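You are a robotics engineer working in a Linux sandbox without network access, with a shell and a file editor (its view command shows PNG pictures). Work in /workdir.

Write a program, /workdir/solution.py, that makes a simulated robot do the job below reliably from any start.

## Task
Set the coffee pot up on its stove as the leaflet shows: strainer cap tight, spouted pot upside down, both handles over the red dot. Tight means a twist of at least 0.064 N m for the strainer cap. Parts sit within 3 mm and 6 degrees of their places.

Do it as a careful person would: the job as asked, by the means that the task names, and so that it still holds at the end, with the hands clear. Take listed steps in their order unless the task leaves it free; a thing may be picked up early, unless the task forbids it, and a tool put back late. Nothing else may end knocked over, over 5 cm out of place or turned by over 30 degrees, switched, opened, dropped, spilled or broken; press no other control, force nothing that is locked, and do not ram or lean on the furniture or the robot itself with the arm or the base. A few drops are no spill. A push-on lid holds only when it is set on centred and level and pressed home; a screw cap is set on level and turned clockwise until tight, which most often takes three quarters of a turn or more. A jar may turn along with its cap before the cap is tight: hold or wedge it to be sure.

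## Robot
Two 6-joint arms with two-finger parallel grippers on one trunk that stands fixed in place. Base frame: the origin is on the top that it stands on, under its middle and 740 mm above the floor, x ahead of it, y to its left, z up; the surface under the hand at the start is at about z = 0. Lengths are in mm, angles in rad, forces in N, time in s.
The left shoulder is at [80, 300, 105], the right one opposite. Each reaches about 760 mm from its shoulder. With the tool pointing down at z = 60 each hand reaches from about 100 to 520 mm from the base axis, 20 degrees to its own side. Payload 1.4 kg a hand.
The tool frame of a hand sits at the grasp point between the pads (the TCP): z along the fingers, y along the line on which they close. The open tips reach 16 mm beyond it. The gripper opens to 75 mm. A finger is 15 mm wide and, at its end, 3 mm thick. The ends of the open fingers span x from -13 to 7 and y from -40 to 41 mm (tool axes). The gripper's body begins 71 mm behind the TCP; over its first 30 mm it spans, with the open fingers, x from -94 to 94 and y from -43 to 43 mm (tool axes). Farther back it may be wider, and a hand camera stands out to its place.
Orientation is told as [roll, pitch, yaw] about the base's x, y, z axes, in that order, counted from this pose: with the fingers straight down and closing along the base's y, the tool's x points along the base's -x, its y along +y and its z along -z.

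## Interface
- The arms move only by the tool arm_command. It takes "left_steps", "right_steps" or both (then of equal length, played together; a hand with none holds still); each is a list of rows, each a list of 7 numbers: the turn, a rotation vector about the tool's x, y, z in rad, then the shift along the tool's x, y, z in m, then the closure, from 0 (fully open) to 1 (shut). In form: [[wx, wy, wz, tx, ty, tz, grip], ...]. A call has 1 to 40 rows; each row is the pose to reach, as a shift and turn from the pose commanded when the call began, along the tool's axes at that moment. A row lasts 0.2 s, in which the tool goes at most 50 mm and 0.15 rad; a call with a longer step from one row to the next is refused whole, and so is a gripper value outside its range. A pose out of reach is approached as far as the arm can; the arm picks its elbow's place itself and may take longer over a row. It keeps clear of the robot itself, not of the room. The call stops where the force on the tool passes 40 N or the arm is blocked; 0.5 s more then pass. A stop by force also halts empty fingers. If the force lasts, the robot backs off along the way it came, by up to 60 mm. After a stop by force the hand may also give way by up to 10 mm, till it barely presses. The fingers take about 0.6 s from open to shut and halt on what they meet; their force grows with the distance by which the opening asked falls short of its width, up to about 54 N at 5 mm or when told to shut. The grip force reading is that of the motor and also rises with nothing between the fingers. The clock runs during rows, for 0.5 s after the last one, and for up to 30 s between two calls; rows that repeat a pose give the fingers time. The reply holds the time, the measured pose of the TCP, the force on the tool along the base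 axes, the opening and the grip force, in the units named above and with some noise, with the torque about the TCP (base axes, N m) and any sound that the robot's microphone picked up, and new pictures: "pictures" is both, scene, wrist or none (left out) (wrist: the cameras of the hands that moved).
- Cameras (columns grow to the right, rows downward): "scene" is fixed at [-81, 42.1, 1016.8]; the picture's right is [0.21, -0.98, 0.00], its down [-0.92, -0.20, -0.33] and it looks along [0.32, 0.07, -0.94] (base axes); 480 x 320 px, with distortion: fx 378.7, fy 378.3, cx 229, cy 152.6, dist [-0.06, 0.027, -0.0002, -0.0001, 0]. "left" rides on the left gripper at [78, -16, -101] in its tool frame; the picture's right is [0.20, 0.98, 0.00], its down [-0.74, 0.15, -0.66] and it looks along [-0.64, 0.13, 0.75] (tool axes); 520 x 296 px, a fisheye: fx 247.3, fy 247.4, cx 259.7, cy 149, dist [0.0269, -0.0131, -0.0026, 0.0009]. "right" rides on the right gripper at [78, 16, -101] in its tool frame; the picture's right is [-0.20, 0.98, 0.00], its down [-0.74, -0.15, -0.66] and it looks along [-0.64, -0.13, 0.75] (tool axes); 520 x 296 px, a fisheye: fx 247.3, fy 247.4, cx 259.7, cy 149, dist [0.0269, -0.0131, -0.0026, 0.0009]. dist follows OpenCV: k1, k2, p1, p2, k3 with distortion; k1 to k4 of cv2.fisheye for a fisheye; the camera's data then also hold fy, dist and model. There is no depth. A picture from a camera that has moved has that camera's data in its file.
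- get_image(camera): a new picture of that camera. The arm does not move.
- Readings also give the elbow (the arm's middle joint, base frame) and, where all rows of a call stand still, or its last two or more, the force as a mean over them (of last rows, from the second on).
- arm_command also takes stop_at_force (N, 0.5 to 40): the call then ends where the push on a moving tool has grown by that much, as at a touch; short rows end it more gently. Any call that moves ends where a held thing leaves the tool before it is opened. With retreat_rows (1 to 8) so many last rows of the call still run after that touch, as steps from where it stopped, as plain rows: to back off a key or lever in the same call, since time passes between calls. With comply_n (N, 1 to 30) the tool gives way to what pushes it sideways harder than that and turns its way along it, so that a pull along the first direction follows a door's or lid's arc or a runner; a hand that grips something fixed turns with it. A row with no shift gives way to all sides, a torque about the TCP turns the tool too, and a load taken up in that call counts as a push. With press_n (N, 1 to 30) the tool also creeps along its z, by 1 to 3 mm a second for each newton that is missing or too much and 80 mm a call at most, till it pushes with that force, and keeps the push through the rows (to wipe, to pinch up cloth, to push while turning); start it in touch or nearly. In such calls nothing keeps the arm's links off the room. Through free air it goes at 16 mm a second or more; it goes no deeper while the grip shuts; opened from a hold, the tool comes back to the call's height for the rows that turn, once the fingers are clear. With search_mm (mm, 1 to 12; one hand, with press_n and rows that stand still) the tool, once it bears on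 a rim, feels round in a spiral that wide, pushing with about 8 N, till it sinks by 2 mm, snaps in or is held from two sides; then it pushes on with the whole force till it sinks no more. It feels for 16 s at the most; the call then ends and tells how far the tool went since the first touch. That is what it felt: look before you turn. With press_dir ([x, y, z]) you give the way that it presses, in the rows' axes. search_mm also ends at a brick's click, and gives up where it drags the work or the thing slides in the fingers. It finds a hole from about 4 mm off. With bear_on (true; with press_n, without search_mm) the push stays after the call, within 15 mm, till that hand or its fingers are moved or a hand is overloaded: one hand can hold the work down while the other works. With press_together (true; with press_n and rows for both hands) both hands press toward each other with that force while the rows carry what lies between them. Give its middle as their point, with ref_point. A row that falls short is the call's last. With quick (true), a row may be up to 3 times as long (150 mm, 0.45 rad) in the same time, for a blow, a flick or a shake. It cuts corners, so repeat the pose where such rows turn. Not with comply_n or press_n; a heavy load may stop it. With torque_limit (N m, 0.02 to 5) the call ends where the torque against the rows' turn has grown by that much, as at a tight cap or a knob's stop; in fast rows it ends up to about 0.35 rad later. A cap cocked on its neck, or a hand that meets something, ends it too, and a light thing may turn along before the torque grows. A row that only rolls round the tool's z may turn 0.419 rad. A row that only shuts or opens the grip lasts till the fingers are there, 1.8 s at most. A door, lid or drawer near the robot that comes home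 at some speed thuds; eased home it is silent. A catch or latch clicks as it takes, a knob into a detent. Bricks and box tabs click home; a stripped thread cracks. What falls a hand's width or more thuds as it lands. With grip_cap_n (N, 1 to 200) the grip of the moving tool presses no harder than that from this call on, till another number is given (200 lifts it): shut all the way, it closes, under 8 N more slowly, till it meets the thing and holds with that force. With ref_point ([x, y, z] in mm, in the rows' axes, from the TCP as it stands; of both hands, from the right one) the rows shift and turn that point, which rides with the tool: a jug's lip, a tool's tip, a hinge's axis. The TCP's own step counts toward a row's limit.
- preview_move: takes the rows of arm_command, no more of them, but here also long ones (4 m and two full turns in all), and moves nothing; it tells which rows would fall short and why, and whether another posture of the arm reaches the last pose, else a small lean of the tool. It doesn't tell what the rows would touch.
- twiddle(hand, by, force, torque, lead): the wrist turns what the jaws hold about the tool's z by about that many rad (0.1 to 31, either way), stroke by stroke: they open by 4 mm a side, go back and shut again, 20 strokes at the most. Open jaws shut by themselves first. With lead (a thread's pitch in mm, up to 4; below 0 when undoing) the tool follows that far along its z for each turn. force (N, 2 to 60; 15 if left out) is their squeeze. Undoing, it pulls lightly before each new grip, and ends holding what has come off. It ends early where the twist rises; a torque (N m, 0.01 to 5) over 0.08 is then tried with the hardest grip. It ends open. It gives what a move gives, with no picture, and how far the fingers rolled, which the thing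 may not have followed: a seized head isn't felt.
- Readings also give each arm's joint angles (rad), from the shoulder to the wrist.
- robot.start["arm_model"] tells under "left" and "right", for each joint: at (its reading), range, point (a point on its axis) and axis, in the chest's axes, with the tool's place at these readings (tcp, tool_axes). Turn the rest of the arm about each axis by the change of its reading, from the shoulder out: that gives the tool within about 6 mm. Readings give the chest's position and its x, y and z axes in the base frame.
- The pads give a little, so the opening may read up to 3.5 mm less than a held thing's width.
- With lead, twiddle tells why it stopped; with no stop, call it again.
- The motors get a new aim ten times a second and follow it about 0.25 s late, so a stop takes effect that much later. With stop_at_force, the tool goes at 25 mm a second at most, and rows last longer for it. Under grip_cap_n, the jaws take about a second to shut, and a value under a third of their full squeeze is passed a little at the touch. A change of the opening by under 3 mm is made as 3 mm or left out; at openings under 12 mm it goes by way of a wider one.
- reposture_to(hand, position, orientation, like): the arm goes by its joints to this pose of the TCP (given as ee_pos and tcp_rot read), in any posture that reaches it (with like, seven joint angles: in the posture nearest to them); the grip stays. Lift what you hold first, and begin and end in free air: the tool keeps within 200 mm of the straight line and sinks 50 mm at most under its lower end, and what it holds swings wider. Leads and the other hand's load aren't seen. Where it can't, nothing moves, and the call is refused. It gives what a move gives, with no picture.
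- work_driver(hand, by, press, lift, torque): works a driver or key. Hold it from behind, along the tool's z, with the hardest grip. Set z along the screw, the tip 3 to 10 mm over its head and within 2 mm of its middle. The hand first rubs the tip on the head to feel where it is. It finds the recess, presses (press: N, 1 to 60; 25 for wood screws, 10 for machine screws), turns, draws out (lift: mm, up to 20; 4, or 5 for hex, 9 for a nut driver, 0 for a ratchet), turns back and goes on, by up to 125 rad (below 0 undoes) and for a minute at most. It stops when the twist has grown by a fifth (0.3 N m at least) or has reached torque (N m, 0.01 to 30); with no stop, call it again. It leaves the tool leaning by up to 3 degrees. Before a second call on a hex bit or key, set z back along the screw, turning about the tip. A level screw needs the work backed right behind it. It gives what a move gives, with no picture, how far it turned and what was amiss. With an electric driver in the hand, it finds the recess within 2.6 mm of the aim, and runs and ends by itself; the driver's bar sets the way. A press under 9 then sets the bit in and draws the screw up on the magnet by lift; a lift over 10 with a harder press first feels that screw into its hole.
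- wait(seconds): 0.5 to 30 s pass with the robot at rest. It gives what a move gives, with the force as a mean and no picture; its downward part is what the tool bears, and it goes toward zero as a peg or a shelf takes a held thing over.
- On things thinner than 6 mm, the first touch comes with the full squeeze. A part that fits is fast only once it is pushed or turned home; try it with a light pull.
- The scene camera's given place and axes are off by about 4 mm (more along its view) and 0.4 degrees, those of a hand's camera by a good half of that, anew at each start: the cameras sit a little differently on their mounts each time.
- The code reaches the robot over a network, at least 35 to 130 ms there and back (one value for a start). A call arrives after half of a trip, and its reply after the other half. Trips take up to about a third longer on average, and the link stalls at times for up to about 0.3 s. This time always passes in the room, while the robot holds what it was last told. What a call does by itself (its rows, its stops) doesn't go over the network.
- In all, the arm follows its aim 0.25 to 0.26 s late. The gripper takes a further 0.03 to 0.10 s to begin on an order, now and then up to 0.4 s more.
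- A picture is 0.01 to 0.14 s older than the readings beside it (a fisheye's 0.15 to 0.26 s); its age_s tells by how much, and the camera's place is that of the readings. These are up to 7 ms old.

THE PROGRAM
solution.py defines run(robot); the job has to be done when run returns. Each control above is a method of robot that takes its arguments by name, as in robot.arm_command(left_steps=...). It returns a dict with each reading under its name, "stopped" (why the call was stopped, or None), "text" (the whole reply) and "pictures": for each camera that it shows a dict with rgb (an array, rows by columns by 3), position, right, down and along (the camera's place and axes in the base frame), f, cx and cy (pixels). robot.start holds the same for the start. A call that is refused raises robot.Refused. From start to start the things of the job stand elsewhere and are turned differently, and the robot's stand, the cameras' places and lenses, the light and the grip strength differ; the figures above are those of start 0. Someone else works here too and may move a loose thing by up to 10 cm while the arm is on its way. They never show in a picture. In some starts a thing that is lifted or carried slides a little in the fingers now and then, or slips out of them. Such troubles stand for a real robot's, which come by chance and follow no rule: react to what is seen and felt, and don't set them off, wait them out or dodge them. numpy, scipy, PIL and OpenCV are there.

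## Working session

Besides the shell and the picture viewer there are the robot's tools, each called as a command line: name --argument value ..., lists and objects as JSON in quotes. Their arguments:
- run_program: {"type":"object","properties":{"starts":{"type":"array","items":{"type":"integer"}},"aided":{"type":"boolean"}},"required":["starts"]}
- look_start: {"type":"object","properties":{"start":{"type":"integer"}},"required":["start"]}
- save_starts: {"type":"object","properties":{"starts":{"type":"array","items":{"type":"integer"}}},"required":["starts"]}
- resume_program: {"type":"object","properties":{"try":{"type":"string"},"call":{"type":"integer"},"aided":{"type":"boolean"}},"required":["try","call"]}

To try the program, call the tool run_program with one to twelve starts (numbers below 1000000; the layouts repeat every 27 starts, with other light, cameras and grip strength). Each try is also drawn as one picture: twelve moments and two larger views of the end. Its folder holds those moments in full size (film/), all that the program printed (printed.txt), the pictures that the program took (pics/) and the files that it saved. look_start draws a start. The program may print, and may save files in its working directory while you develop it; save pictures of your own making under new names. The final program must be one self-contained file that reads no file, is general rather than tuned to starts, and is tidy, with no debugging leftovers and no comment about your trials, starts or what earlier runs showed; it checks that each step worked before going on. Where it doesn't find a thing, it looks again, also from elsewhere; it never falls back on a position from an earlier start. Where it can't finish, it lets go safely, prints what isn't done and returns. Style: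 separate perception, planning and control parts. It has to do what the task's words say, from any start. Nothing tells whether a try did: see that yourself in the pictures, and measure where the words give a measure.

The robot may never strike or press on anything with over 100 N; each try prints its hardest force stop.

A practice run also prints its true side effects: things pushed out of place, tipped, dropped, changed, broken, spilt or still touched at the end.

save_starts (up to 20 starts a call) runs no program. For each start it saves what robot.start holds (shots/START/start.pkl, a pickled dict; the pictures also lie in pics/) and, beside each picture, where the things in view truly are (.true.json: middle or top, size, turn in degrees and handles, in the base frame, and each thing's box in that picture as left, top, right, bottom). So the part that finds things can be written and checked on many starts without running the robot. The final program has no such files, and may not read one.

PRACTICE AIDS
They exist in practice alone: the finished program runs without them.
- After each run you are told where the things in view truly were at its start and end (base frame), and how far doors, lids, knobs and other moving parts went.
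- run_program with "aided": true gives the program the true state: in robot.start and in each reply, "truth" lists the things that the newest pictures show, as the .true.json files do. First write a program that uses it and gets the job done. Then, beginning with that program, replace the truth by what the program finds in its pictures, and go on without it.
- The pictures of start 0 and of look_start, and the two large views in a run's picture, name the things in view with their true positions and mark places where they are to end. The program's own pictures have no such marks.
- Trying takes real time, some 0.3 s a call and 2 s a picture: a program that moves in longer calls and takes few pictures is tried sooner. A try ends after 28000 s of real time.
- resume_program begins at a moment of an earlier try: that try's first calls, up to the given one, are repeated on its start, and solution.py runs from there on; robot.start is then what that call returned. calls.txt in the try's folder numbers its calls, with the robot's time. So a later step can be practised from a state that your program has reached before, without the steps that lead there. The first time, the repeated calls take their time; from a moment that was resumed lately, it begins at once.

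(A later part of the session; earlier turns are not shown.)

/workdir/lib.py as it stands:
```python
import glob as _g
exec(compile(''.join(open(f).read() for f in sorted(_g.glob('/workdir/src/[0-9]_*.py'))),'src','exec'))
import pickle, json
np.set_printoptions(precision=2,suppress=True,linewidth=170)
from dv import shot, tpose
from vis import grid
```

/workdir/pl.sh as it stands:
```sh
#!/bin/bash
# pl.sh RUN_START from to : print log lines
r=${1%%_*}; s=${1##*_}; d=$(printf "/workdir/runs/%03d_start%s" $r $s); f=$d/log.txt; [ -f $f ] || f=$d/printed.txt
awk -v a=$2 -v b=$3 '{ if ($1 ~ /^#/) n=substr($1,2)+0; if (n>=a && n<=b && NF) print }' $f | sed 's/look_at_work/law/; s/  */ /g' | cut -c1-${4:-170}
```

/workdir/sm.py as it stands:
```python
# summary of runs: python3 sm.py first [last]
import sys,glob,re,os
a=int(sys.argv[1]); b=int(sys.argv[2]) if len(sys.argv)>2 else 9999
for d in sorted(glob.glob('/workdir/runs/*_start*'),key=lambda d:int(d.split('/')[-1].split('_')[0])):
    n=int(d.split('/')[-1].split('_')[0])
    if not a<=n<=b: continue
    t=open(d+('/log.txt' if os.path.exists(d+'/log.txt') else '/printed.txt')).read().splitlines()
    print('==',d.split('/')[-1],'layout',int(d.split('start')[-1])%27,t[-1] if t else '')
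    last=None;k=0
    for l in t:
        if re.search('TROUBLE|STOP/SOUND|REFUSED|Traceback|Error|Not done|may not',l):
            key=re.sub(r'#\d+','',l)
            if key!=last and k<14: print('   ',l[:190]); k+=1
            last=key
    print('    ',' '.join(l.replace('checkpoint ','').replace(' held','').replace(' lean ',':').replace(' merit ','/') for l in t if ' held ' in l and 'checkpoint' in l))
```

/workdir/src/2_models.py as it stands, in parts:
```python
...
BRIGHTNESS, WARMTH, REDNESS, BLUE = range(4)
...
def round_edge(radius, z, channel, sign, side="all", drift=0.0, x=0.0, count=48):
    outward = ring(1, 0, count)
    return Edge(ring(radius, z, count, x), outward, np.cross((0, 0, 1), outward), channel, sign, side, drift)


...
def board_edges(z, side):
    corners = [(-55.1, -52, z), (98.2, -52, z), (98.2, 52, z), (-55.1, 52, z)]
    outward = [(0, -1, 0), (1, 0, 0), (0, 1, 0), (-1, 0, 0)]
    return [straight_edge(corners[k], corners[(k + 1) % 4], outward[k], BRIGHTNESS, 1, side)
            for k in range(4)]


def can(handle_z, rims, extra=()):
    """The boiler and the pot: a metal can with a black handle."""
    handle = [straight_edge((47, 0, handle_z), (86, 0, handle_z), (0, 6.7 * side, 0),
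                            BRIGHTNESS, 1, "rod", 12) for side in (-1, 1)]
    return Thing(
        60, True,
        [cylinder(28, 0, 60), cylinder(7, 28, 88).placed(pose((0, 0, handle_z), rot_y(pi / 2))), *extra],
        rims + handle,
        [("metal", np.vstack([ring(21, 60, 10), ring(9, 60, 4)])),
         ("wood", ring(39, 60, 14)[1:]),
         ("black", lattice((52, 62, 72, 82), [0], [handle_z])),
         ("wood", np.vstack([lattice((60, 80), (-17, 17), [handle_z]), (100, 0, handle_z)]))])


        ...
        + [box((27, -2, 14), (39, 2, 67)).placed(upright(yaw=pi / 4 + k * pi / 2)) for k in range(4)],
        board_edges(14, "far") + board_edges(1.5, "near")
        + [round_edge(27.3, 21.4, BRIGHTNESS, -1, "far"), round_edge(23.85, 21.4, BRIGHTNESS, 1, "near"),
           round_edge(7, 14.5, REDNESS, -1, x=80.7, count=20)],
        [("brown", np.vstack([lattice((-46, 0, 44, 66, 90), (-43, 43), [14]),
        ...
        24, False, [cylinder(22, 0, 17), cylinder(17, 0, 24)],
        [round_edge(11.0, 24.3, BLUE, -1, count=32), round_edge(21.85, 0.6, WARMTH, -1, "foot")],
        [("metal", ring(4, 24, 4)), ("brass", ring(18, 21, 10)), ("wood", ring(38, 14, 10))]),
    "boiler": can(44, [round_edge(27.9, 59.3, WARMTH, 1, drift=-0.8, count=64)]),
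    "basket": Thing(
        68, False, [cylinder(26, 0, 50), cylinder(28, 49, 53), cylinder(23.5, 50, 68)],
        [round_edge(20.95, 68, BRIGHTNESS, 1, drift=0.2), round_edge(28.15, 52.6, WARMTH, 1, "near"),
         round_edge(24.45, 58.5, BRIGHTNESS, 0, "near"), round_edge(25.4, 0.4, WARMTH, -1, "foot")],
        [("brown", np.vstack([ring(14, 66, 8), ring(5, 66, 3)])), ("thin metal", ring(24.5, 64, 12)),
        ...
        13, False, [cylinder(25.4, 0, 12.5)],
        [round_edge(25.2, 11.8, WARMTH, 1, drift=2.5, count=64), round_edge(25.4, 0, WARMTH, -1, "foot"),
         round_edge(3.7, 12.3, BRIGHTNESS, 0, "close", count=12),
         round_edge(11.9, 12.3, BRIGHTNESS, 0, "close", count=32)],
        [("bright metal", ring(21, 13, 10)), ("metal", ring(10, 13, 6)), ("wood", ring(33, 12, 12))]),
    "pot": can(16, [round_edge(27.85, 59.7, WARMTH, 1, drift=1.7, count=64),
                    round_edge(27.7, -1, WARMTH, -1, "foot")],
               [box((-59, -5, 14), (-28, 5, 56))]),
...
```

View /workdir/start0/pics/000_scene.png

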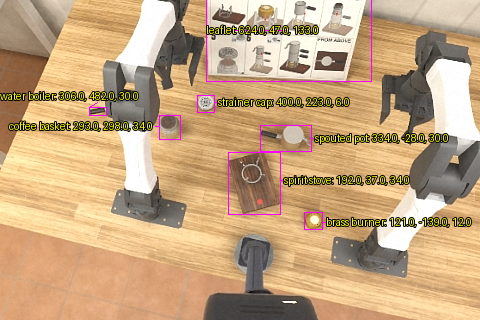

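```bash
cd /workdir && cp -r src src_021 && python3 - <<'E'
import re
p='src/2_models.py'; s=open(p).read()
s=s.replace("corners = [(-55.1, -52, z), (98.2, -52, z), (98.2, 52, z), (-55.1, 52, z)]","corners = [(-54.6, -52.1, z), (98.4, -52.1, z), (98.4, 52.1, z), (-54.6, 52.1, z)]")
s=s.replace('board_edges(1.5, "near")','board_edges(2.0, "near")')
s=s.replace('round_edge(27.3, 21.4, BRIGHTNESS, -1, "far"), round_edge(23.85, 21.4, BRIGHTNESS, 1, "near")','round_edge(27.2, 21.3, BRIGHTNESS, -1, "far"), round_edge(23.95, 21.4, BRIGHTNESS, 1, "near")')
s=s.replace('round_edge(7, 14.5, REDNESS','round_edge(7.05, 15.2, REDNESS')
s=s.replace('round_edge(11.0, 24.3, BLUE, -1, count=32), round_edge(21.85, 0.6, WARMTH','round_edge(11.05, 24.7, BLUE, -1, drift=1.5, count=32), round_edge(21.75, 0.4, WARMTH')
s=s.replace('can(44, [round_edge(27.9, 59.3, WARMTH, 1, drift=-0.8, count=64)])','can(43.7, [round_edge(27.9, 59.9, WARMTH, 1, drift=0.55, count=64)])')
s=s.replace('(0, 6.7 * side, 0)','(0, 7.0 * side, 0)')
s=s.replace('round_edge(20.95, 68, BRIGHTNESS, 1, drift=0.2), round_edge(28.15, 52.6,','round_edge(21.05, 68.7, BRIGHTNESS, 1, drift=1.3), round_edge(28.1, 52.6,')
s=s.replace('round_edge(25.4, 0.4, WARMTH, -1, "foot")','round_edge(25.05, 0.5, WARMTH, -1, "foot")')
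s=s.replace('round_edge(25.2, 11.8, WARMTH, 1, drift=2.5, count=64)','round_edge(25.1, 13.2, WARMTH, 1, drift=4.0, count=64)')
s=s.replace('round_edge(3.7, 12.3, BRIGHTNESS, 0, "close", count=12)','round_edge(3.8, 13.7, BRIGHTNESS, 0, "close", drift=1.9, count=12)')
s=s.replace('round_edge(11.9, 12.3, BRIGHTNESS, 0, "close", count=32)','round_edge(11.9, 13.7, BRIGHTNESS, 0, "close", drift=1.9, count=32)')
s=s.replace('can(16, [round_edge(27.85, 59.7, WARMTH, 1, drift=1.7, count=64)','can(15.4, [round_edge(28.0, 59.7, WARMTH, 1, drift=3.3, count=64)')
s=s.replace('round_edge(27.7, -1, WARMTH','round_edge(27.7, -1.5, WARMTH')
open(p,'w').write(s)
E
diff <(cat src_021/2_models.py) src/2_models.py | grep -c '^>' ; python3 sm.py 21 21
```

```text
14
== 021_start5 layout 5 END ['the burner in its ring']
    #86 TROUBLE ('the burner does not sit in its place',) place<attempt<run<run<run<<module>
    #128 TROUBLE ('the boiler is not where it was',) __init__<expect<leave_on_stove<put_on<bring<place
    #151 TROUBLE ('could not find the boiler',) complete<attempt<run<run<run<<module>
    Not done: the boiler on the posts; the basket in the boiler; the cap tight; the boiler's handle over the dot; the pot on top; the pot's handle over the dot
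     #25 burner right:0.38/33 #94 burner right:0.38/28 #117 boiler left:0.12/33
== 021_start1 layout 1 END ["the pot's handle over the dot"]
    #26 STOP/SOUND stopped in row 8 (left hand): the held thing left the tool; the commanded pose is now the measured one [] lift<bring<place
    #26 TROUBLE ('the left arm was stopped: stopped in row 8 (left hand): the held thing left the tool; the commanded pose is now the measured one',) play<follow<_follow<go<lift<bring
    #35 TROUBLE ('the burner has been moved',) check<reach_for<bring<place<attempt<run
     #44 burner right:0.38/33 #66 boiler left:0.12/33 #85 basket left:0.38/30 #110 cap left:0.38/29 #229 pot left:0.38/30
== 021_start2 layout 2 END ['the basket in the boiler']
    #40 TROUBLE ('the burner is not where it was',) __init__<expect<leave_on_stove<put_on<bring<place
    #146 TROUBLE ('the cap is tight but not down on its seat',) tighten_cap<attempt<run<run<run<<module>
    Not done: the cap tight; the boiler's handle over the dot; the pot on top; the pot's handle over the dot
     #27 burner left:0.38/33 #50 boiler left:0.12/34 #67 basket left:0.25/32 #87 cap left:0.12/32
== 021_start3 layout 3 END ['the pot on top']
    #50 TROUBLE ('the right arm finds no clear way',) route<travel<put_on<bring<place<attempt
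    #51 TROUBLE ('the right arm finds no clear way',) route<travel<put_down<free_hands<attempt<run
    #100 TROUBLE ('the cap cannot be made out in the fingers',) put_on<bring<place<tighten_cap<attempt<run
    #164 TROUBLE ('the cap is not where it was',) __init__<expect<leave_on_stove<put_on<bring<place
    #311 TROUBLE ('the pot is not where it was',) __init__<expect<leave_on_stove<put_on<bring<place
    #318 TROUBLE ('the pot is not where it was',) __init__<straighten<attempt<run<run<run
    Not done: the pot's handle over the dot
     #28 burner left:0.38/33 #50 boiler right:0.85/25 #65 boiler left:0.12/31 #80 basket left:0.25/26 #99 cap left:0.25/31 #113 cap left:0.25/31 #127 cap left:0.25/31 #142 cap left:0.25/31 #157 cap left:0.25/31 #289 pot right:0.00/28 #302 pot left:0.52/27
== 021_start0 layout 0 END ["the pot's handle over the dot"]
    #99 TROUBLE ('the burner does not go onto its seat',) put_on<bring<place<attempt<run<run
    #278 TROUBLE ('the pot cannot be made out in the fingers',) put_on<bring<place<attempt<run<run
    #296 TROUBLE ('the basket is not where it was',) put_on<bring<place<attempt<run<run
     #31 burner left:0.38/33 #113 burner left:0.38/33 #131 boiler left:0.12/34 #148 basket left:0.38/31 #166 cap left:0.12/31 #277 pot left:0.52/26 #295 pot right:0.38/29 #310 pot right:0.38/30 #327 pot right:0.38/30 #344 pot right:0.38/30
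== 021_start4 layout 4 END ['the burner in its ring']
    #46 TROUBLE ('the left arm finds no clear way',) route<travel<put_on<bring<place<attempt
    #55 TROUBLE ('the right arm finds no clear way',) route<travel<reach_for<bring<place<attempt
    Not done: the boiler on the posts; the basket in the boiler; the cap tight; the boiler's handle over the dot; the pot on top; the pot's handle over the dot
     #28 burner right:0.38/33 #46 boiler left:0.25/31
```

```bash
cd /workdir && ./pl.sh 21_5 20 130 150
```

```text
#20 check r burner | bur 1.00/32/2 sto 0.90/71/1 boi 1.00/12/0 bas 0.71/87/4 
#21 check r burner | bur 1.00/32/2 sto 0.67/66/1 bas 0.61/36/0 
#22 home_in r burner | bur 1.00/32/1 sto 0.67/61/1 bas 0.67/36/0 
#24 grip r burner | bur 0.84/32/3 sto 0.75/122/2 bas 0.59/22/0 
#25 lift r burner | bur 0.97/32/0 sto 0.93/126/1 bas 0.74/46/1 
#25 checkpoint burner held right lean 0.38 merit 33
#26 law r burner,stove | bur 1.00/32/15 sto 0.95/107/1 boi 1.00/33/1 bas 0.74/91/1 cap 0.84/64/1 MISS [-0.9 -1.5 64.6] y-0.0 t0.8 true [-0.5 -1.5 64. 
#27 law r burner,stove | bur 1.00/32/1 sto 0.95/105/1 boi 1.00/31/0 bas 0.78/91/0 cap 0.81/64/0 MISS [ 0.5 -1.3 59.4] y-0.0 t0.2 true [ 0.4 -1.3 59. ]
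#28 law r burner,stove | bur 1.00/32/0 sto 0.97/100/3 boi 1.00/29/0 bas 0.80/90/1 cap 0.84/64/0 MISS [ 0.5 -1. 53.1] y-0.0 t0.3 true [ 0.4 -1.3 53. ] 
#29 law r burner,stove | bur 1.00/32/0 sto 0.97/100/1 boi 1.00/28/0 bas 0.78/90/0 cap 0.88/64/0 MISS [-0.2 -0.7 53.1] y-0.0 t0.2 true [ 0.3 -0.3 53. ]
#30 law r burner,stove | bur 1.00/32/0 sto 0.94/101/0 boi 1.00/29/0 bas 0.72/90/1 cap 0.80/64/0 MISS [ 0.5 0.2 53.2] y-0.0 t0.1 true [ 0.3 -0.3 53. ] 
#31 law r burner,stove | bur 1.00/32/0 sto 0.97/99/2 boi 1.00/27/0 bas 0.76/90/1 cap 0.91/64/0 MISS [-0.1 -1.4 45.8] y-0.0 t0.3 true [-0.5 -1.5 46. ] 
#32 law r burner,stove | bur 0.97/32/0 sto 0.99/96/1 boi 1.00/26/0 bas 0.74/90/2 cap 0.84/64/0 MISS [ 0.2 -0.5 34.5] y-0.0 t0.3 true [ 0.3 -0.3 35. ] 
#33 law r burner,stove | bur 1.00/32/0 sto 0.96/98/1 boi 1.00/25/0 bas 0.78/90/1 cap 0.78/64/0 MISS [-0.1 -0.8 22.7] y-0.0 t0.3 true [ 0.4 -1.3 23. ] 
#34 law r burner,stove | bur 1.00/32/0 sto 0.98/101/1 boi 1.00/13/0 bas 0.76/90/1 cap 0.81/64/0 MISS [-0.6 -0.2 10.6] y-0.0 t0.5 true [-0.9 0.5 11. ] 
#35 law r burner,stove | bur 0.97/32/0 sto 0.90/102/1 bas 0.68/90/4 cap 0.86/64/0 MISS [-0.2 -0.8 2.4] y-0.0 t0.6 true [-0.7 -0.5 2. ] y0 t2
#38 leave_on_stove r burner | bur 1.00/32/5 sto 0.92/90/9 boi 0.96/56/1 bas 0.81/90/1 cap 0.83/64/0 MISS [-0.6 -2.8 1.5] y-0.0 t0.3 true [ 0.3 -0.3 0.
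#39 check r burner | bur 1.00/32/4 sto 0.98/96/2 boi 0.96/67/1 bas 0.78/90/1 MISS [-0.6 -3.2 1.8] y-0.0 t0.3 true [ 0.3 -0.3 0. ] y0 t0
#40 check r burner | bur 1.00/32/4 sto 0.98/86/6 boi 0.98/64/0 bas 0.77/92/0 cap 0.75/64/0 MISS [-0.5 -2.7 1. ] y-0.0 t0.2 true [ 0.3 -0.3 0. ] y0 t0
#41 check r burner | bur 1.00/32/1 sto 0.99/83/5 boi 1.00/26/0 bas 0.77/92/1 cap 0.72/64/0 MISS [-0.4 -2.2 0.4] y-0.0 t0.2 true [ 0.3 -0.3 0. ] y0 t0
#42 home_in r burner | bur 1.00/32/1 sto 0.98/84/2 boi 1.00/22/0 bas 0.72/92/2 cap 0.72/64/0 MISS [-0.4 -2. 0.2] y-0.0 t0.1 true [ 0.3 -0.3 0. ] y0 t0
#44 grip r burner | bur 0.94/32/1 sto 0.94/88/2 boi 1.00/12/0 bas 0.76/92/1 cap 0.83/64/0 MISS [-0.1 -1.9 0.2] y-0.0 t0.5 true [ 0.3 -0.3 0. ] y0 t0
#45 law r burner,stove | bur 1.00/32/1 sto 0.97/102/0 bas 0.77/91/1 cap 0.84/64/0 MISS [-0.1 -1.4 0.5] y-0.0 t0.3 true [0.1 0.7 0. ] y0 t1
#46 law r burner,stove | bur 1.00/32/1 sto 0.99/91/0 bas 0.77/91/0 cap 0.80/64/0 MISS [-0.3 -1.9 0.6] y-0.0 t0.3 true [0.1 0.7 0. ] y0 t1
#47 law r burner,stove | bur 0.97/32/0 sto 0.93/91/7 bas 0.78/91/0 cap 0.80/64/0 MISS [-0. -1.9 1. ] y-0.0 t0.7 true [0.1 0.7 0. ] y0 t1
#48 law r burner,stove | bur 0.91/32/0 sto 0.98/88/0 bas 0.80/91/1 cap 0.80/64/0 MISS [-0.3 -2. 0.8] y-0.0 t0.4 true [0.1 0.7 0. ] y0 t1
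#49 law r burner,stove | bur 0.94/32/0 sto 0.97/88/3 bas 0.73/91/2 cap 0.83/64/0 MISS [-0.1 -2.2 0.9] y-0.0 t0.4 true [0.1 0.7 0. ] y0 t1
#50 law r burner,stove | bur 1.00/32/0 sto 0.99/89/1 bas 0.80/91/0 cap 0.80/64/0 MISS [-0.3 -2.4 1.1] y-0.0 t0.4 true [0.1 0.7 0. ] y0 t1
#51 law r burner,stove | bur 0.97/32/0 sto 0.98/87/2 bas 0.79/91/0 cap 0.81/64/0 MISS [-0.3 -2.6 1.3] y-0.0 t0.5 true [0.1 0.7 0. ] y0 t1
#54 leave_on_stove r burner | bur 1.00/32/2 sto 0.99/88/4 boi 0.95/64/2 bas 0.79/91/0 cap 0.84/64/0 MISS [-0.4 -3. 2.2] y-0.0 t0.4 true [0.1 0.7 0. ] 
#55 check r burner | bur 1.00/32/4 sto 0.97/95/1 boi 1.00/68/0 bas 0.80/90/0 MISS [-0.4 -3.3 2.5] y-0.0 t0.3 true [0.1 0.7 0. ] y0 t0
#56 check r burner | bur 1.00/32/5 sto 0.94/86/8 boi 0.98/64/2 bas 0.75/91/0 cap 0.83/64/0 MISS [-0.3 -3.1 2. ] y-0.0 t0.3 true [0.1 0.7 0. ] y0 t0
#57 check r burner | bur 1.00/32/4 sto 0.96/83/7 boi 1.00/16/0 bas 0.78/92/1 cap 0.80/64/0 MISS [-0.2 -2.5 1.2] y-0.0 t0.3 true [0.1 0.7 0. ] y0 t0
#58 home_in r burner | bur 1.00/32/3 sto 0.96/83/3 boi 1.00/22/0 bas 0.79/91/0 cap 0.81/64/0 MISS [-0.2 -2.3 0.9] y-0.0 t0.2 true [0.1 0.7 0. ] y0 t0
#60 grip r burner | bur 0.97/32/1 sto 0.97/91/6 bas 0.75/91/0 cap 0.70/64/1 MISS [-1. -2.2 0.5] y-0.0 t0.2 true [-0.9 0.5 0. ] y0 t0
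#61 law r burner,stove | bur 0.97/32/0 sto 0.97/90/1 bas 0.79/92/0 cap 0.81/64/0 MISS [-0.9 -2.2 0.5] y-0.0 t0.0 true [-0.9 0.5 0. ] y0 t0
#62 law r burner,stove | bur 0.94/32/1 sto 0.98/92/1 bas 0.76/91/0 cap 0.81/64/0 MISS [-0.3 -1.8 0.6] y-0.0 t0.2 true [0.1 0.7 0. ] y0 t0
#63 law r burner,stove | bur 0.91/32/0 sto 0.99/89/1 bas 0.78/91/0 cap 0.83/64/0 MISS [-0.3 -2.1 0.8] y-0.0 t0.2 true [0.1 0.7 0. ] y0 t0
#64 law r burner,stove | bur 0.97/32/0 sto 0.98/87/2 bas 0.76/91/1 cap 0.77/64/0 MISS [-0. -2.2 1. ] y-0.0 t0.3 true [0.1 0.7 0. ] y0 t1
#65 law r burner,stove | bur 0.94/32/0 sto 0.99/88/0 bas 0.80/91/0 cap 0.75/64/0 MISS [-0.5 -2.3 1. ] y-0.0 t0.2 true [0.1 0.7 0. ] y0 t1
#66 law r burner,stove | bur 0.97/32/0 sto 0.99/87/2 bas 0.77/91/1 cap 0.64/64/0 MISS [-0.3 -2.4 1.2] y-0.0 t0.3 true [0.1 0.7 0. ] y0 t1
#67 law r burner,stove | bur 0.91/32/0 sto 0.98/86/3 bas 0.80/91/0 cap 0.78/64/0 MISS [-0.2 -2.6 1.2] y-0.0 t0.3 true [0.1 0.7 0. ] y0 t1
#70 leave_on_stove r burner | bur 1.00/32/4 sto 0.97/89/6 boi 1.00/56/1 bas 0.79/91/1 cap 0.86/64/0 MISS [-0.8 -2.9 2. ] y-0.0 t0.3 true [0.1 0.7 0. ]
#71 check r burner | bur 1.00/32/6 sto 0.95/96/1 boi 0.94/67/0 bas 0.71/90/1 MISS [-0.8 -3.2 2.3] y-0.0 t0.2 true [0.1 0.7 0. ] y0 t0
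#72 check r burner | bur 1.00/32/7 sto 0.97/88/8 boi 0.97/64/1 bas 0.80/91/0 cap 0.83/64/0 MISS [-0.7 -3.2 1.9] y-0.0 t0.2 true [0.1 0.7 0. ] y0 t0
#73 check r burner | bur 1.00/32/2 sto 0.98/83/5 boi 1.00/20/0 bas 0.82/92/0 cap 0.84/64/0 MISS [-0.6 -2.5 1.2] y-0.0 t0.1 true [0.1 0.7 0. ] y0 t0
#74 home_in r burner | bur 1.00/32/5 sto 0.99/84/1 boi 1.00/31/0 bas 0.87/92/0 cap 0.80/64/0 MISS [-0.6 -2.3 1. ] y-0.0 t0.1 true [0.1 0.7 0. ] y0 t0
#76 grip r burner | bur 1.00/32/1 sto 0.96/92/8 boi 1.00/12/0 bas 0.87/92/0 cap 0.88/64/0 MISS [-0.7 -2.4 0.9] y-0.0 t0.2 true [-0.9 0.5 0. ] y0 t0
#77 law r burner,stove | bur 0.97/32/0 sto 0.98/87/7 bas 0.78/92/1 cap 0.91/64/0 MISS [-0.2 -2.6 1.2] y-0.0 t0.4 true [-0.9 0.5 0. ] y0 t0
#78 law r burner,stove | bur 1.00/32/0 sto 0.99/88/2 boi 1.00/10/0 bas 0.78/92/0 cap 0.81/64/0 MISS [-0.5 -2.8 1.2] y-0.0 t0.5 true [0.1 0.7 0. ] y0 t
#79 law r burner,stove | bur 0.97/32/0 sto 0.99/88/3 boi 1.00/10/0 bas 0.77/92/1 cap 0.84/64/0 MISS [-0.6 -2.9 1.3] y-0.0 t0.5 true [0.1 0.7 0. ] y0 t
#80 law r burner,stove | bur 0.97/32/0 sto 0.93/88/10 boi 1.00/12/0 bas 0.78/92/0 cap 0.86/64/0 MISS [-0. -3. 1.4] y-0.0 t0.6 true [0.1 0.7 0. ] y0 t1
#81 law r burner,stove | bur 1.00/32/0 sto 0.99/88/4 boi 1.00/10/0 bas 0.83/92/1 cap 0.78/64/0 MISS [-0.7 -3.1 1.5] y-0.0 t0.6 true [0.1 0.7 0. ] y0 t
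#82 law r burner,stove | bur 1.00/32/0 sto 0.99/87/1 boi 1.00/10/0 bas 0.79/92/0 cap 0.78/64/0 MISS [-0.6 -3.2 1.5] y-0.0 t0.6 true [0.1 0.7 0. ] y0 t
#83 law r burner,stove | bur 0.97/32/0 sto 0.98/88/2 boi 1.00/10/0 bas 0.81/91/1 cap 0.78/64/0 MISS [-0.5 -3. 1.2] y-0.0 t0.6 true [0.1 0.7 0. ] y0 t0
#86 leave_on_stove r burner | bur 1.00/32/2 sto 0.99/84/2 boi 0.98/64/1 bas 0.78/91/0 cap 0.84/64/0 MISS [-0.4 -3.3 2.3] y-0.0 t0.4 true [0.1 0.7 0. ]
#86 TROUBLE ('the burner does not sit in its place',) place<attempt<run<run<run<<module>
Setback: the burner does not sit in its place
#87 check r burner | bur 1.00/32/0 sto 0.94/96/1 boi 1.00/69/0 bas 0.83/90/0 MISS [-0.4 -3.4 2.5] y-0.0 t0.3 true [0.1 0.7 0. ] y0 t0
#88 check r burner | bur 1.00/32/1 sto 0.99/87/7 boi 1.00/64/2 bas 0.86/91/0 cap 0.83/64/0 MISS [-0.3 -3.1 1.9] y-0.0 t0.3 true [0.1 0.7 0. ] y0 t0
#89 check r burner | bur 1.00/32/2 sto 0.98/82/5 boi 1.00/18/0 bas 0.80/92/0 cap 0.83/64/0 MISS [-0.3 -2.5 1.2] y-0.0 t0.2 true [0.1 0.7 0. ] y0 t0
#90 home_in r burner | bur 1.00/32/2 sto 0.96/83/3 boi 1.00/22/0 bas 0.83/92/0 cap 0.88/64/0 MISS [-0.2 -2.3 1. ] y-0.0 t0.1 true [0.1 0.7 0. ] y0 t0
#91 home_in r burner | bur 0.94/32/6 sto 0.95/84/2 boi 1.00/33/0 bas 0.86/92/0 cap 0.73/64/0 MISS [-0.2 -2.3 0.9] y-0.0 t0.1 true [0.1 0.7 0. ] y0 t0
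#93 grip r burner | bur 0.97/32/0 sto 0.99/89/1 boi 0.87/15/0 bas 0.78/92/0 cap 0.83/64/0 MISS [-0.4 -2.4 0.9] y-0.0 t0.0 true [-0.9 0.5 0. ] y0 t0
#94 lift r burner | bur 1.00/32/3 sto 0.95/102/0 boi 1.00/33/1 bas 0.75/92/1 cap 0.92/64/0 MISS [-0.2 -3.5 58.5] y-0.0 t0.3 true [-0.5 -1.5 58. ] y0 t
#94 checkpoint burner held right lean 0.38 merit 28
#95 law r burner,stove | bur 1.00/32/2 sto 0.95/105/0 boi 1.00/34/0 bas 0.85/91/1 cap 0.92/64/1 MISS [-0.1 -0.6 62.9] y-0.0 t0.3 true [-0.9 0.5 62. ] 
#96 law r burner,stove | bur 0.97/32/1 sto 0.94/106/1 boi 0.94/32/0 bas 0.81/91/0 cap 0.95/64/0 MISS [ 0. -1.1 58.5] y-0.0 t0.3 true [-0.7 -0.5 58. ] 
#97 law r burner,stove | bur 1.00/32/0 sto 0.96/100/3 boi 0.97/30/1 bas 0.80/92/0 cap 0.94/64/0 MISS [ 0.3 -1.7 53.4] y-0.0 t0.4 true [-0.5 -1.5 53. ]
#98 law r burner,stove | bur 0.97/32/0 sto 0.96/103/2 boi 1.00/31/0 bas 0.79/91/0 cap 1.00/64/0 MISS [ 1. -0.3 54. ] y-0.0 t0.1 true [ 0.3 -0.3 54. ] 
#99 law r burner,stove | bur 1.00/32/0 sto 0.96/100/0 boi 1.00/29/0 bas 0.85/92/1 cap 0.84/64/0 MISS [ 0.1 -2.1 54. ] y-0.0 t0.4 true [-0.5 -1.5 54. ]
#100 law r burner,stove | bur 1.00/32/0 sto 0.98/101/0 boi 1.00/29/0 bas 0.86/92/0 cap 0.94/64/0 MISS [ 0.2 -1.7 53.3] y-0.0 t0.4 true [-0.5 -1.5 53. 
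#101 law r burner,stove | bur 1.00/32/0 sto 0.95/105/7 boi 1.00/33/0 bas 0.85/91/1 cap 0.94/64/0 MISS [-0.2 1.8 56.3] y-0.0 t0.3 true [-0.9 0.5 56. ] 
#102 law r burner,stove | bur 1.00/32/0 sto 1.00/103/3 boi 1.00/29/0 bas 0.79/91/1 cap 0.88/64/0 MISS [ 0. -0.3 53.7] y-0.0 t0.1 true [-0.7 -0.5 54. ]
#103 law r burner,stove | bur 0.97/32/0 sto 1.00/99/3 boi 1.00/28/0 bas 0.81/91/0 cap 0.88/64/0 MISS [-0.5 0.3 46.8] y-0.0 t0.1 true [-1.8 0.4 47. ] y
#104 law r burner,stove | bur 0.97/32/0 sto 0.99/98/1 boi 1.00/26/0 bas 0.83/92/0 cap 0.88/64/0 MISS [-0.2 -2. 32.7] y-0.0 t0.6 true [-1.5 -1.6 33. ] 
#105 law r burner,stove | bur 0.97/32/0 sto 0.97/99/6 boi 0.96/25/0 bas 0.79/91/1 cap 0.86/64/0 MISS [-0.5 -0.7 23.1] y-0.0 t0.3 true [-1.7 -0.6 23. ]
#106 law r burner,stove | bur 0.97/32/0 sto 0.99/102/0 boi 1.00/23/0 bas 0.80/91/1 cap 0.89/64/0 MISS [-0.5 -0.6 9.4] y-0.0 t0.3 true [-0.7 -0.5 9. ] 
#107 law r burner,stove | bur 0.97/32/1 sto 0.94/102/0 bas 0.73/91/1 cap 0.83/64/0 MISS [ 0.2 -0.6 -0.2] y-0.0 t0.2 true [-0.7 -0.5 0. ] y0 t1
#110 leave_on_stove r burner | bur 1.00/32/2 sto 0.97/98/1 boi 1.00/63/0 bas 0.85/91/0 cap 0.77/64/0 MISS [ 0.1 -1.4 0.3] y-0.0 t0.2 true [-0.7 -0.5 0
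#110 checkpoint the boiler on the posts
#112 check l boiler | boi 0.97/88/2 sto 0.83/59/2 bur 1.00/32/8 bas 0.82/91/3 
#113 check l boiler | boi 0.95/88/3 sto 0.91/54/0 bur 0.95/21/2 bas 0.97/29/2 
#114 check l boiler | boi 0.94/80/1 sto 0.87/45/1 
#116 grip l boiler | boi 0.92/59/0 sto 0.90/50/0 bur 1.00/32/1 
#117 lift l boiler | boi 0.81/59/0 sto 0.90/51/1 bur 1.00/32/1 
#117 checkpoint boiler held left lean 0.12 merit 33
#118 law l boiler,stove | boi 0.63/59/1 sto 0.96/48/1 bas 0.85/39/1 cap 0.97/64/3 pot 1.00/62/2 MISS [-0.2 0.1 26.9] y0.5 t0.4 true [-0.4 0.3 27. ] y0
#119 law l boiler,stove | boi 0.69/59/0 sto 0.91/47/0 bas 0.67/52/0 cap 0.95/64/1 pot 1.00/56/0 MISS [-0.8 -0.4 18.6] y0.0 t0.4 true [-1.3 -0.9 19. ] 
#120 law l boiler,stove | boi 0.80/59/0 sto 0.89/46/1 bas 0.75/61/2 cap 0.98/64/0 pot 1.00/52/2 MISS [-0.7 -0.5 12.8] y0.0 t0.3 true [-1.3 -0.9 13. ] 
#121 law l boiler,stove | boi 0.80/59/0 sto 0.87/46/1 bas 0.79/61/1 cap 1.00/64/1 pot 0.98/55/1 MISS [-1.2 0.9 12.9] y0.1 t0.2 true [-1.4 0.1 13. ] y0
#122 law l boiler,stove | boi 0.69/59/0 sto 0.92/48/0 bas 0.65/55/0 cap 1.00/64/0 pot 0.98/57/0 MISS [ 0.7 -0.6 15.6] y0.1 t0.1 true [-0.3 -0.7 15. ] 
#123 law l boiler,stove | boi 0.75/59/0 sto 0.88/48/1 bas 0.72/58/0 cap 1.00/64/2 pot 1.00/54/0 MISS [ 0.2 -0.4 13.6] y0.1 t0.1 true [-0.3 -0.7 13. ] 
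#124 law l boiler,stove | boi 0.85/59/0 sto 0.89/47/0 bas 0.84/69/1 cap 0.94/64/0 pot 1.00/51/0 MISS [0.1 0.3 6.2] y0.0 t0.4 true [-0.4 0.3 6. ] y0 t0
#125 law l boiler,stove | boi 0.90/59/0 sto 0.82/45/1 bas 0.87/71/0 cap 1.00/64/1 pot 1.00/48/0 MISS [ 0.3 -0.2 0.5] y0.1 t0.3 true [-0.4 0.3 0. ] y0 
#128 leave_on_stove l boiler | boi 0.05/88/18 boi 0.12/88/7 sto 0.94/48/1 bas 0.64/78/0 cap 0.98/64/1 NOT SEEN {'boiler'} MISS [ 0.3 -0.2 0.5] y0.1 t0
#128 TROUBLE ('the boiler is not where it was',) __init__<expect<leave_on_stove<put_on<bring<place
Setback: the boiler is not where it was
```

```bash
cd /workdir && python3 lg.py 21_5 31,33,36,118,121,125 1
```

```text
31 
33 
36 
118 
121 
125 Traceback (most recent call last):
  File "/workdir/lg.py", line 33, in <module>
    cv2.imwrite('v/a.png',grid([draw(L,n,sc) for n in ns],3 if sc<=1 else 2))
                                ~~~~^^^^^^^^
  File "/workdir/lg.py", line 23, in draw
    c=calls(L)[n]; im=cv2.resize(list(c['pics'].values())[0]['rgb'][...,::-1],None,fx=scale,fy=scale,interpolation=cv2.INTER_CUBIC).copy()
                                      ~^^^^^^^^
KeyError: 'pics'
```

```bash
cd /workdir && ls runs | tail -5; for r in 022 023 024; do echo == $r; cat runs/${r}_start5/printed.txt | cut -c1-200 | head -20; done; ls runs/022_start5 runs/022_start5/film; cat e5.py
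```

```text
021_start4
021_start5
022_start5
023_start5
024_start5
== 022
0.387 {'water boiler': ([202.0, 88.0, 87.0], [56.0, 117.0], 1)} 55.0 53.5 [177.3, 98.3, 103.7] 293.1
0.33 {'water boiler': ([202.0, 88.0, 87.0], [56.0, 117.0], 1)} 55.0 53.0 [177.3, 98.3, 103.7] 293.9
0.285 {'water boiler': ([202.0, 88.0, 87.0], [56.0, 117.0], 1)} 55.4 19.4 [177.2, 98.3, 103.7] 294.7
0.24 {'water boiler': ([199.0, 89.0, 56.0], [-8.0, 121.0], 52)} 57.3 0.0 [177.2, 98.3, 103.7] 296.1
0.24 {'water boiler': ([199.0, 89.0, 56.0], [-8.0, 121.0], 52)} 57.3 0.1 [177.2, 98.3, 103.7] 296.9
0.24 {'water boiler': ([199.0, 89.0, 56.0], [-8.0, 121.0], 52)} 57.3 0.1 [177.2, 98.2, 103.7] 297.6
0.17 {'water boiler': ([199.0, 89.0, 56.0], [-8.0, 121.0], 52)} 62.4 0.0 [177.2, 98.2, 103.7] 298.4
END  0 troubles 
== 023
0.387 {'water boiler': ([201.0, 87.0, 87.0], [56.0, 118.0], 1)} 55.0 53.5 [175.1, 98.1, 103.7] [2.0, -1.3, 3.3]
0.387 {'water boiler': ([201.0, 87.0, 87.0], [56.0, 118.0], 1)} 55.0 53.1 [175.1, 97.9, 103.6] [3.6, -2.7, 8.5]
0.387 {'water boiler': ([201.0, 87.0, 87.0], [56.0, 118.0], 1)} 55.0 52.9 [174.9, 98.1, 103.8] [3.2, -0.1, 2.4]
0.33 {'water boiler': ([201.0, 87.0, 87.0], [56.0, 118.0], 1)} 55.0 52.8 [174.9, 98.1, 103.8] [2.3, -0.3, 1.5]
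0.285 {'water boiler': ([201.0, 87.0, 87.0], [56.0, 118.0], 1)} 55.4 19.0 [174.8, 98.0, 103.8] [3.0, -1.5, 2.6]
0.24 {'water boiler': ([204.0, 87.0, 85.0], [49.0, 121.0], 6)} 57.3 0.1 [174.6, 98.1, 103.8] [0.1, -1.0, -0.3]
0.17 {'water boiler': ([201.0, 87.0, 86.0], [56.0, 116.0], 0)} 62.4 0.0 [174.5, 98.0, 103.8] [0.4, -0.9, 0.6]
END  0 troubles 
== 024
0.387 {'water boiler': ([204.0, 87.0, 86.0], [56.0, 116.0], 0)} 55.0 53.5 [179.4, 98.6, 103.5] [-3.2, -0.4, -0.1]
0.387 {'water boiler': ([204.0, 87.0, 86.0], [56.0, 116.0], 0)} 55.0 53.1 [179.3, 98.5, 103.3] [-0.3, -3.0, 7.7]
0.387 {'water boiler': ([204.0, 87.0, 86.0], [56.0, 116.0], 0)} 55.0 52.9 [179.3, 98.6, 103.5] [-1.9, 1.3, -0.4]
0.33 {'water boiler': ([204.0, 87.0, 86.0], [56.0, 116.0], 0)} 55.0 52.8 [179.3, 98.6, 103.5] [-2.6, 1.2, -1.3]
0.285 {'water boiler': ([204.0, 87.0, 86.0], [56.0, 116.0], 0)} 55.4 19.2 [179.3, 98.6, 103.5] [-3.4, 1.0, -1.3]
0.24 {'water boiler': ([204.0, 87.0, 86.0], [56.0, 116.0], 0)} 57.3 0.1 [179.4, 98.5, 103.5] [-2.2, 1.3, -0.6]
0.17 {'water boiler': ([204.0, 87.0, 86.0], [56.0, 116.0], 0)} 62.4 0.0 [179.5, 98.5, 103.6] [-2.0, 1.2, -0.8]
END  0 troubles 
runs/022_start5:
calls.txt
film
film.png
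log.pkl
log.txt
pics
printed.txt
solution.py

runs/022_start5/film:
00_0s.png
01_18s.png
02_40s.png
03_64s.png
04_83s.png
05_103s.png
06_123s.png
07_147s.png
08_174s.png
09_218s.png
10_259s.png
11_298s.png
def experiment(robot):
    job = Job(robot); crew = job.crew; rng = np.random.default_rng(1)
    hand, polar = 'left', (0.0, 430, 90, 0, 0.38, 0)
    arm = crew.arms[hand]; base = from_polar(hand, polar)
    arm.go(base, BRISK)
    q = arm.joints.copy()
    def show(tag): print(tag, ((arm.joints - q) * 1000).round(1), (tool_pose(hand, arm.joints)[:3, 3] - tool_pose(hand, q)[:3, 3]).round(1), arm.reply['left_wrist_force'], arm.reply['left_wrist_torque'])
    for n in (1, 10):
        for k in range(8): arm.play([q] * n); show('hold%d' % n)
    for k in range(4): arm.take(robot.wait(seconds=1)); show('wait')
    for k in range(16): arm.play([q + np.array([0, 0, 1, 0, 0, 0]) * 0.003 * k] * 1); show('j2 %d' % (3 * k))
    for k in range(15, -1, -1): arm.play([q + np.array([0, 0, 1, 0, 0, 0]) * 0.003 * k] * 1); show('j2 %d' % (3 * k))
```

```bash
cd /workdir && python3 lg.py 21_5 31,35,118,121,125,128 1 t
```

```text
31 {'stove': [173.0, 92.0, 0.0, 67.0, -9.0, 0.0], 'burner': [172.0, 91.0, 62.0, 87.0, 70.0, 1.0], 'boiler': [270.0, 262.0, 0.0, 60.0, -68.0, 0.0], 'basket': [339.0, 73.0, 0.0, 68.0, -171.0, 0.0], 'pot': [379.0, -160.0, 0.0, 60.0, 119.0, 0.0], 'cap': [231.0, 357.0, 0.0, 13.0, -48.0, 0.0]}
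35 {'stove': [173.0, 92.0, 0.0, 67.0, -9.0, 0.0], 'burner': [172.0, 92.0, 18.0, 44.0, 70.0, 2.0], 'boiler': [270.0, 262.0, 0.0, 60.0, -68.0, 0.0], 'basket': [339.0, 73.0, 0.0, 68.0, -171.0, 0.0], 'pot': [379.0, -160.0, 0.0, 60.0, 119.0, 0.0], 'cap': [231.0, 357.0, 0.0, 13.0, -48.0, 0.0]}
118 {'stove': [173.0, 92.0, 0.0, 67.0, -9.0, 0.0], 'burner': [172.0, 92.0, 16.0, 40.0, 69.0, 0.0], 'boiler': [172.0, 93.0, 83.0, 144.0, -9.0, 0.0], 'basket': [339.0, 73.0, 0.0, 68.0, -171.0, 0.0], 'pot': [379.0, -160.0, 0.0, 60.0, 119.0, 0.0], 'cap': [231.0, 357.0, 0.0, 13.0, -48.0, 0.0]}
121 {'stove': [173.0, 92.0, 0.0, 67.0, -9.0, 0.0], 'burner': [172.0, 92.0, 16.0, 40.0, 69.0, 0.0], 'boiler': [171.0, 93.0, 69.0, 129.0, -9.0, 0.0], 'basket': [339.0, 73.0, 0.0, 68.0, -171.0, 0.0], 'pot': [379.0, -160.0, 0.0, 60.0, 119.0, 0.0], 'cap': [231.0, 357.0, 0.0, 13.0, -48.0, 0.0]}
125 {'stove': [173.0, 92.0, 0.0, 67.0, -9.0, 0.0], 'burner': [172.0, 92.0, 16.0, 40.0, 69.0, 0.0], 'boiler': [172.0, 93.0, 56.0, 117.0, -9.0, 1.0], 'basket': [339.0, 73.0, 0.0, 68.0, -171.0, 0.0], 'pot': [379.0, -160.0, 0.0, 60.0, 119.0, 0.0], 'cap': [231.0, 357.0, 0.0, 13.0, -48.0, 0.0]}
128 {'stove': [173.0, 92.0, 0.0, 67.0, -9.0, 0.0], 'burner': [172.0, 92.0, 16.0, 40.0, 69.0, 0.0], 'boiler': [169.0, 93.0, -8.0, 121.0, -9.0, 52.0], 'basket': [339.0, 73.0, 0.0, 68.0, -171.0, 0.0], 'pot': [379.0, -160.0, 0.0, 60.0, 119.0, 0.0], 'cap': [231.0, 357.0, 0.0, 13.0, -48.0, 0.0]}
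```

View /workdir/v/a.png

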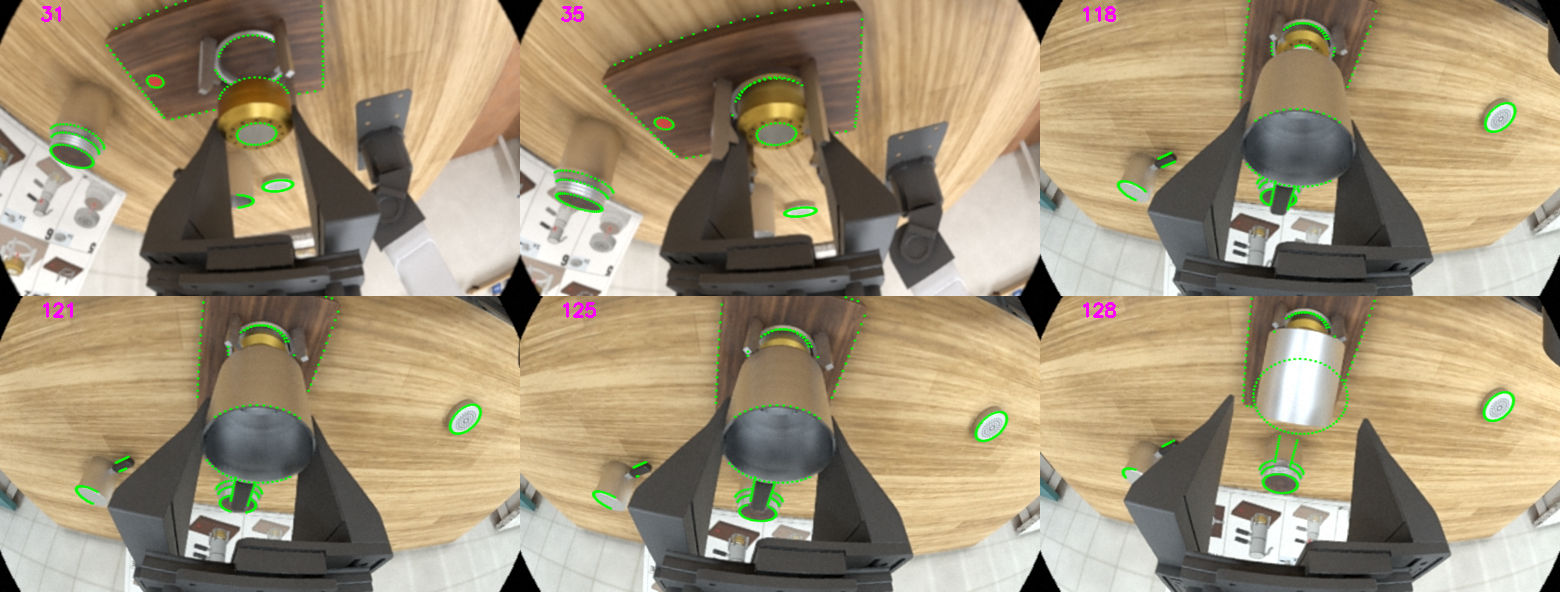

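```bash
cd /workdir && ./pl.sh 21_2 36 44 190; ./pl.sh 21_2 86 147 130 | cut -c1-200
```

```text
#36 law l burner,stove | bur 0.75/32/0 sto 0.98/98/1 MISS [-1.1 0.8 9. ] y-0.0 t0.4 true [-0.5 0.4 9. ] y0 t1
#37 law l burner,stove | bur 0.69/32/1 sto 0.91/99/2 MISS [0.2 0.7 1.4] y-0.0 t0.1 true [0.9 0. 2. ] y0 t0
#40 leave_on_stove l burner | bur 0.34/32/5 bur 0.69/32/4 sto 0.97/95/1 NOT SEEN {'burner'} MISS [0.2 0.8 1.4] y-0.0 t0.1 true [0.9 0. 0. ] y0 t0
#40 TROUBLE ('the burner is not where it was',) __init__<expect<leave_on_stove<put_on<bring<place
Setback: the burner is not where it was
#43 confirm l burner | bur 1.00/32/1 sto 0.96/104/2 boi 1.00/31/0 MISS [-0.4 1.1 0.5] y-0.0 t0.3 true [0.9 0. 0. ] y0 t0
#43 checkpoint the boiler on the posts
#44 check l boiler | boi 0.89/84/2 bas 0.63/90/3 cap 1.00/59/6 
#86 grip l cap | cap 1.00/43/0 
#87 lift l cap | cap 1.00/43/0 
#87 checkpoint cap held left lean 0.12 merit 32
#88 law l cap,basket | cap 0.98/43/0 bas 0.74/46/0 sto 1.00/52/4 MISS [-0.1 0.1 15.7] y-0.0 t0.5 true [ 0. 0. 14.8] y-0 t1
#89 law l cap,basket | cap 0.98/43/0 bas 0.86/36/0 sto 0.96/53/1 MISS [-1. 0.5 11.8] y-0.0 t0.2 true [-0.9 -0.5 10.8] y-0 t1
#90 law l cap,basket | cap 0.98/43/0 bas 0.83/36/0 sto 0.98/53/0 MISS [-0.4 0. 6.5] y-0.0 t0.1 true [0. 0. 4.8] y-0 t1
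#91 law l cap,basket | cap 0.98/43/0 bas 0.79/34/1 sto 0.92/53/1 MISS [ 0.3 -0. 0.7] y-0.0 t0.5 true [-0.9 -0.5 -0.2] y-0 t0
#94 leave_on_stove l cap | cap 0.91/64/0 sto 0.94/50/0 boi 1.00/17/0 bas 1.00/32/0 MISS [ 0.1 -0.1 0.7] y-0.0 t0.6 true [ 0. 0. -0
#95 tighten l cap | cap 0.84/64/1 sto 0.94/51/3 boi 1.00/14/0 bas 1.00/27/0 MISS [0.1 0. 0.6] y-0.0 t0.4 true [ 0. 0. -0.2] y-0 t0
#96 grip l cap | cap 0.86/64/5 sto 0.94/49/0 boi 0.93/14/0 bas 0.93/29/0 MISS [0.1 0.1 0.6] y-0.0 t0.3 true [ 0. 0. -0.2] y-0 t0
#97 home_in l cap | cap 0.89/64/27 sto 0.88/57/2 bas 0.57/28/1 MISS [0.1 0.1 0.6] y-0.0 t0.2 true [ 0. 0. -0.2] y-0 t0
#100 press twist 0.02 lag-twist 0.39 F [1.2, -0.2, 22.1] err [-2.5 2.6 -5.4]
#101 press twist -0.01 lag-twist 0.25 F [-0.5, 0.4, 22.9] err [-2. 1.1 -5.6]
#102 press twist 0.01 lag-twist 0.16 F [0.2, -0.5, 22.3] err [-1.6 -0. -5.8]
#103 press twist 0.02 lag-twist 0.04 F [1.3, -0.2, 23.1] err [-2.1 -0.8 -5.9]
#104 press twist 0.03 lag-twist 0.06 F [0.4, -3.2, 24.0] err [-2.6 0.3 -6.8]
#105 press twist 0.10 lag-twist 0.14 F [0.5, -3.1, 23.5] err [-3.9 0.1 -7.1]
#106 press twist 0.11 lag-twist 0.20 F [1.1, -2.6, 23.5] err [-4.2 0.1 -7.3]
#107 press twist 0.09 lag-twist 0.20 F [0.1, -1.6, 22.7] err [-4.9 0.9 -7.7]
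#108 press twist 0.09 lag-twist 0.34 F [0.4, -2.0, 22.8] err [-5.6 2. -8.1]
#112 grip l cap | cap 0.92/64/2 sto 0.89/62/0 boi 0.75/12/0 bas 0.93/28/0 MISS [ 0.1 0.1 -0.7] y-0.0 t0.3 true [ 0. 0. -1.2] y0 t0
#113 home_in l cap | cap 0.92/64/23 sto 0.95/40/1 bas 0.69/26/1 MISS [ 0.1 0.2 -0.8] y-0.0 t0.3 true [ 0. 0. -1.2] y0 t0
#114 home_in l cap | cap 0.84/64/18 sto 0.91/44/1 boi 0.82/11/0 bas 0.85/27/0 MISS [ 0.1 0.2 -0.8] y-0.0 t0.3 true [ 0. 0. -1.2] y
#117 press twist -0.04 lag-twist 0.03 F [1.0, -0.3, 23.1] err [-2.8 2.3 -5.3]
#118 press twist -0.03 lag-twist 0.17 F [-0.3, -0.5, 23.1] err [-2.1 1.5 -6.1]
#119 press twist 0.05 lag-twist 0.24 F [1.2, -0.7, 23.1] err [-1.6 0.7 -6.4]
#120 press twist 0.03 lag-twist 0.13 F [1.3, -1.3, 23.5] err [-1.4 -0.1 -7.2]
#121 press twist 0.07 lag-twist 0.08 F [1.3, -3.9, 23.1] err [-2. 0.2 -7.6]
#122 press twist 0.07 lag-twist 0.14 F [0.7, -4.2, 23.6] err [-2.5 -0.6 -8.2]
#123 press twist 0.12 lag-twist 0.10 F [0.9, -2.5, 22.5] err [-3. -0.6 -8.3]
#124 press twist 0.14 lag-twist 0.27 F [1.2, -4.0, 22.2] err [-3.6 -0.5 -8.5]
#125 press twist 0.09 lag-twist 0.25 F [1.0, -3.4, 21.1] err [-4. 0.1 -8.6]
#126 press twist 0.10 lag-twist 0.26 F [1.3, -2.7, 22.1] err [-5.2 0.1 -8.9]
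#130 grip l cap | cap 0.88/64/0 sto 0.87/62/0 boi 0.77/13/0 bas 0.76/21/0 MISS [ 0.1 0.2 -2.2] y-0.0 t0.3 true [ 0. 0. -2.2] y-0 t
#131 home_in l cap | cap 0.88/64/5 sto 0.91/45/0 bas 0.86/22/0 MISS [ 0.1 0.2 -2.2] y-0.0 t0.3 true [ 0. 0. -2.2] y-0 t0
#134 press twist -0.01 lag-twist 0.31 F [-0.1, -0.3, 23.0] err [-2.9 2.4 -5.8]
#135 press twist -0.02 lag-twist 0.19 F [1.3, -0.4, 22.9] err [-2.4 1.5 -6.2]
#136 press twist 0.01 lag-twist 0.27 F [1.2, -0.6, 23.2] err [-2.1 -0.1 -6.2]
#137 press twist 0.04 lag-twist 0.18 F [0.3, -0.2, 22.4] err [-2.4 -0.2 -6.4]
#138 press twist 0.01 lag-twist 0.09 F [0.9, -4.4, 25.6] err [-2.9 0.4 -8. ]
#139 press twist 0.05 lag-twist 0.13 F [0.4, -2.4, 22.1] err [-3.3 -0.1 -7.7]
#140 press twist 0.03 lag-twist 0.21 F [0.6, -1.7, 21.4] err [-3.6 0. -8.1]
#141 press twist 0.12 lag-twist 0.17 F [1.1, -3.0, 21.5] err [-4.3 0.5 -8.5]
#142 press twist 0.15 lag-twist 0.28 F [1.0, -2.4, 22.1] err [-4.9 1.5 -8.7]
#143 press twist 0.18 lag-twist 0.34 F [-0.4, -2.5, 22.4] err [-4.7 1.5 -8.7]
#146 tighten l cap | cap 0.75/64/2 sto 0.92/65/2 boi 0.25/24/0 bas 0.65/17/0 MISS [ 0.1 0.1 -3.4] y-0.0 t0.2 true [ 0. 0. -4.2] y0
#146 TROUBLE ('the cap is tight but not down on its seat',) tighten_cap<attempt<run<run<run<<module>
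Setback: the cap is tight but not down on its seat
#147 TROUBLE ('the cap is tight but not down on its seat',) tighten_cap<attempt<run<run<run<<module>
Setback: the cap is tight but not down on its seat
#147 TROUBLE ('the cap is tight but not down on its seat',) tighten_cap<attempt<run<run<run<<module>
Setback: the cap is tight but not down on its seat
#147 TROUBLE ('the cap is tight but not down on its seat',) tighten_cap<attempt<run<run<run<<module>
Setback: the cap is tight but not down on its seat
#147 TROUBLE ('the cap is tight but not down on its seat',) tighten_cap<attempt<run<run<run<<module>
Setback: the cap is tight but not down on its seat
#147 TROUBLE ('the cap is tight but not down on its seat',) tighten_cap<attempt<run<run<run<<module>
Setback: the cap is tight but not down on its seat
#147 TROUBLE ('the cap is tight but not down on its seat',) tighten_cap<attempt<run<run<run<<module>
Setback: the cap is tight but not down on its seat
Not done: the cap tight; the boiler's handle over the dot; the pot on top; the pot's handle over the dot
END ['the basket in the boiler']
```

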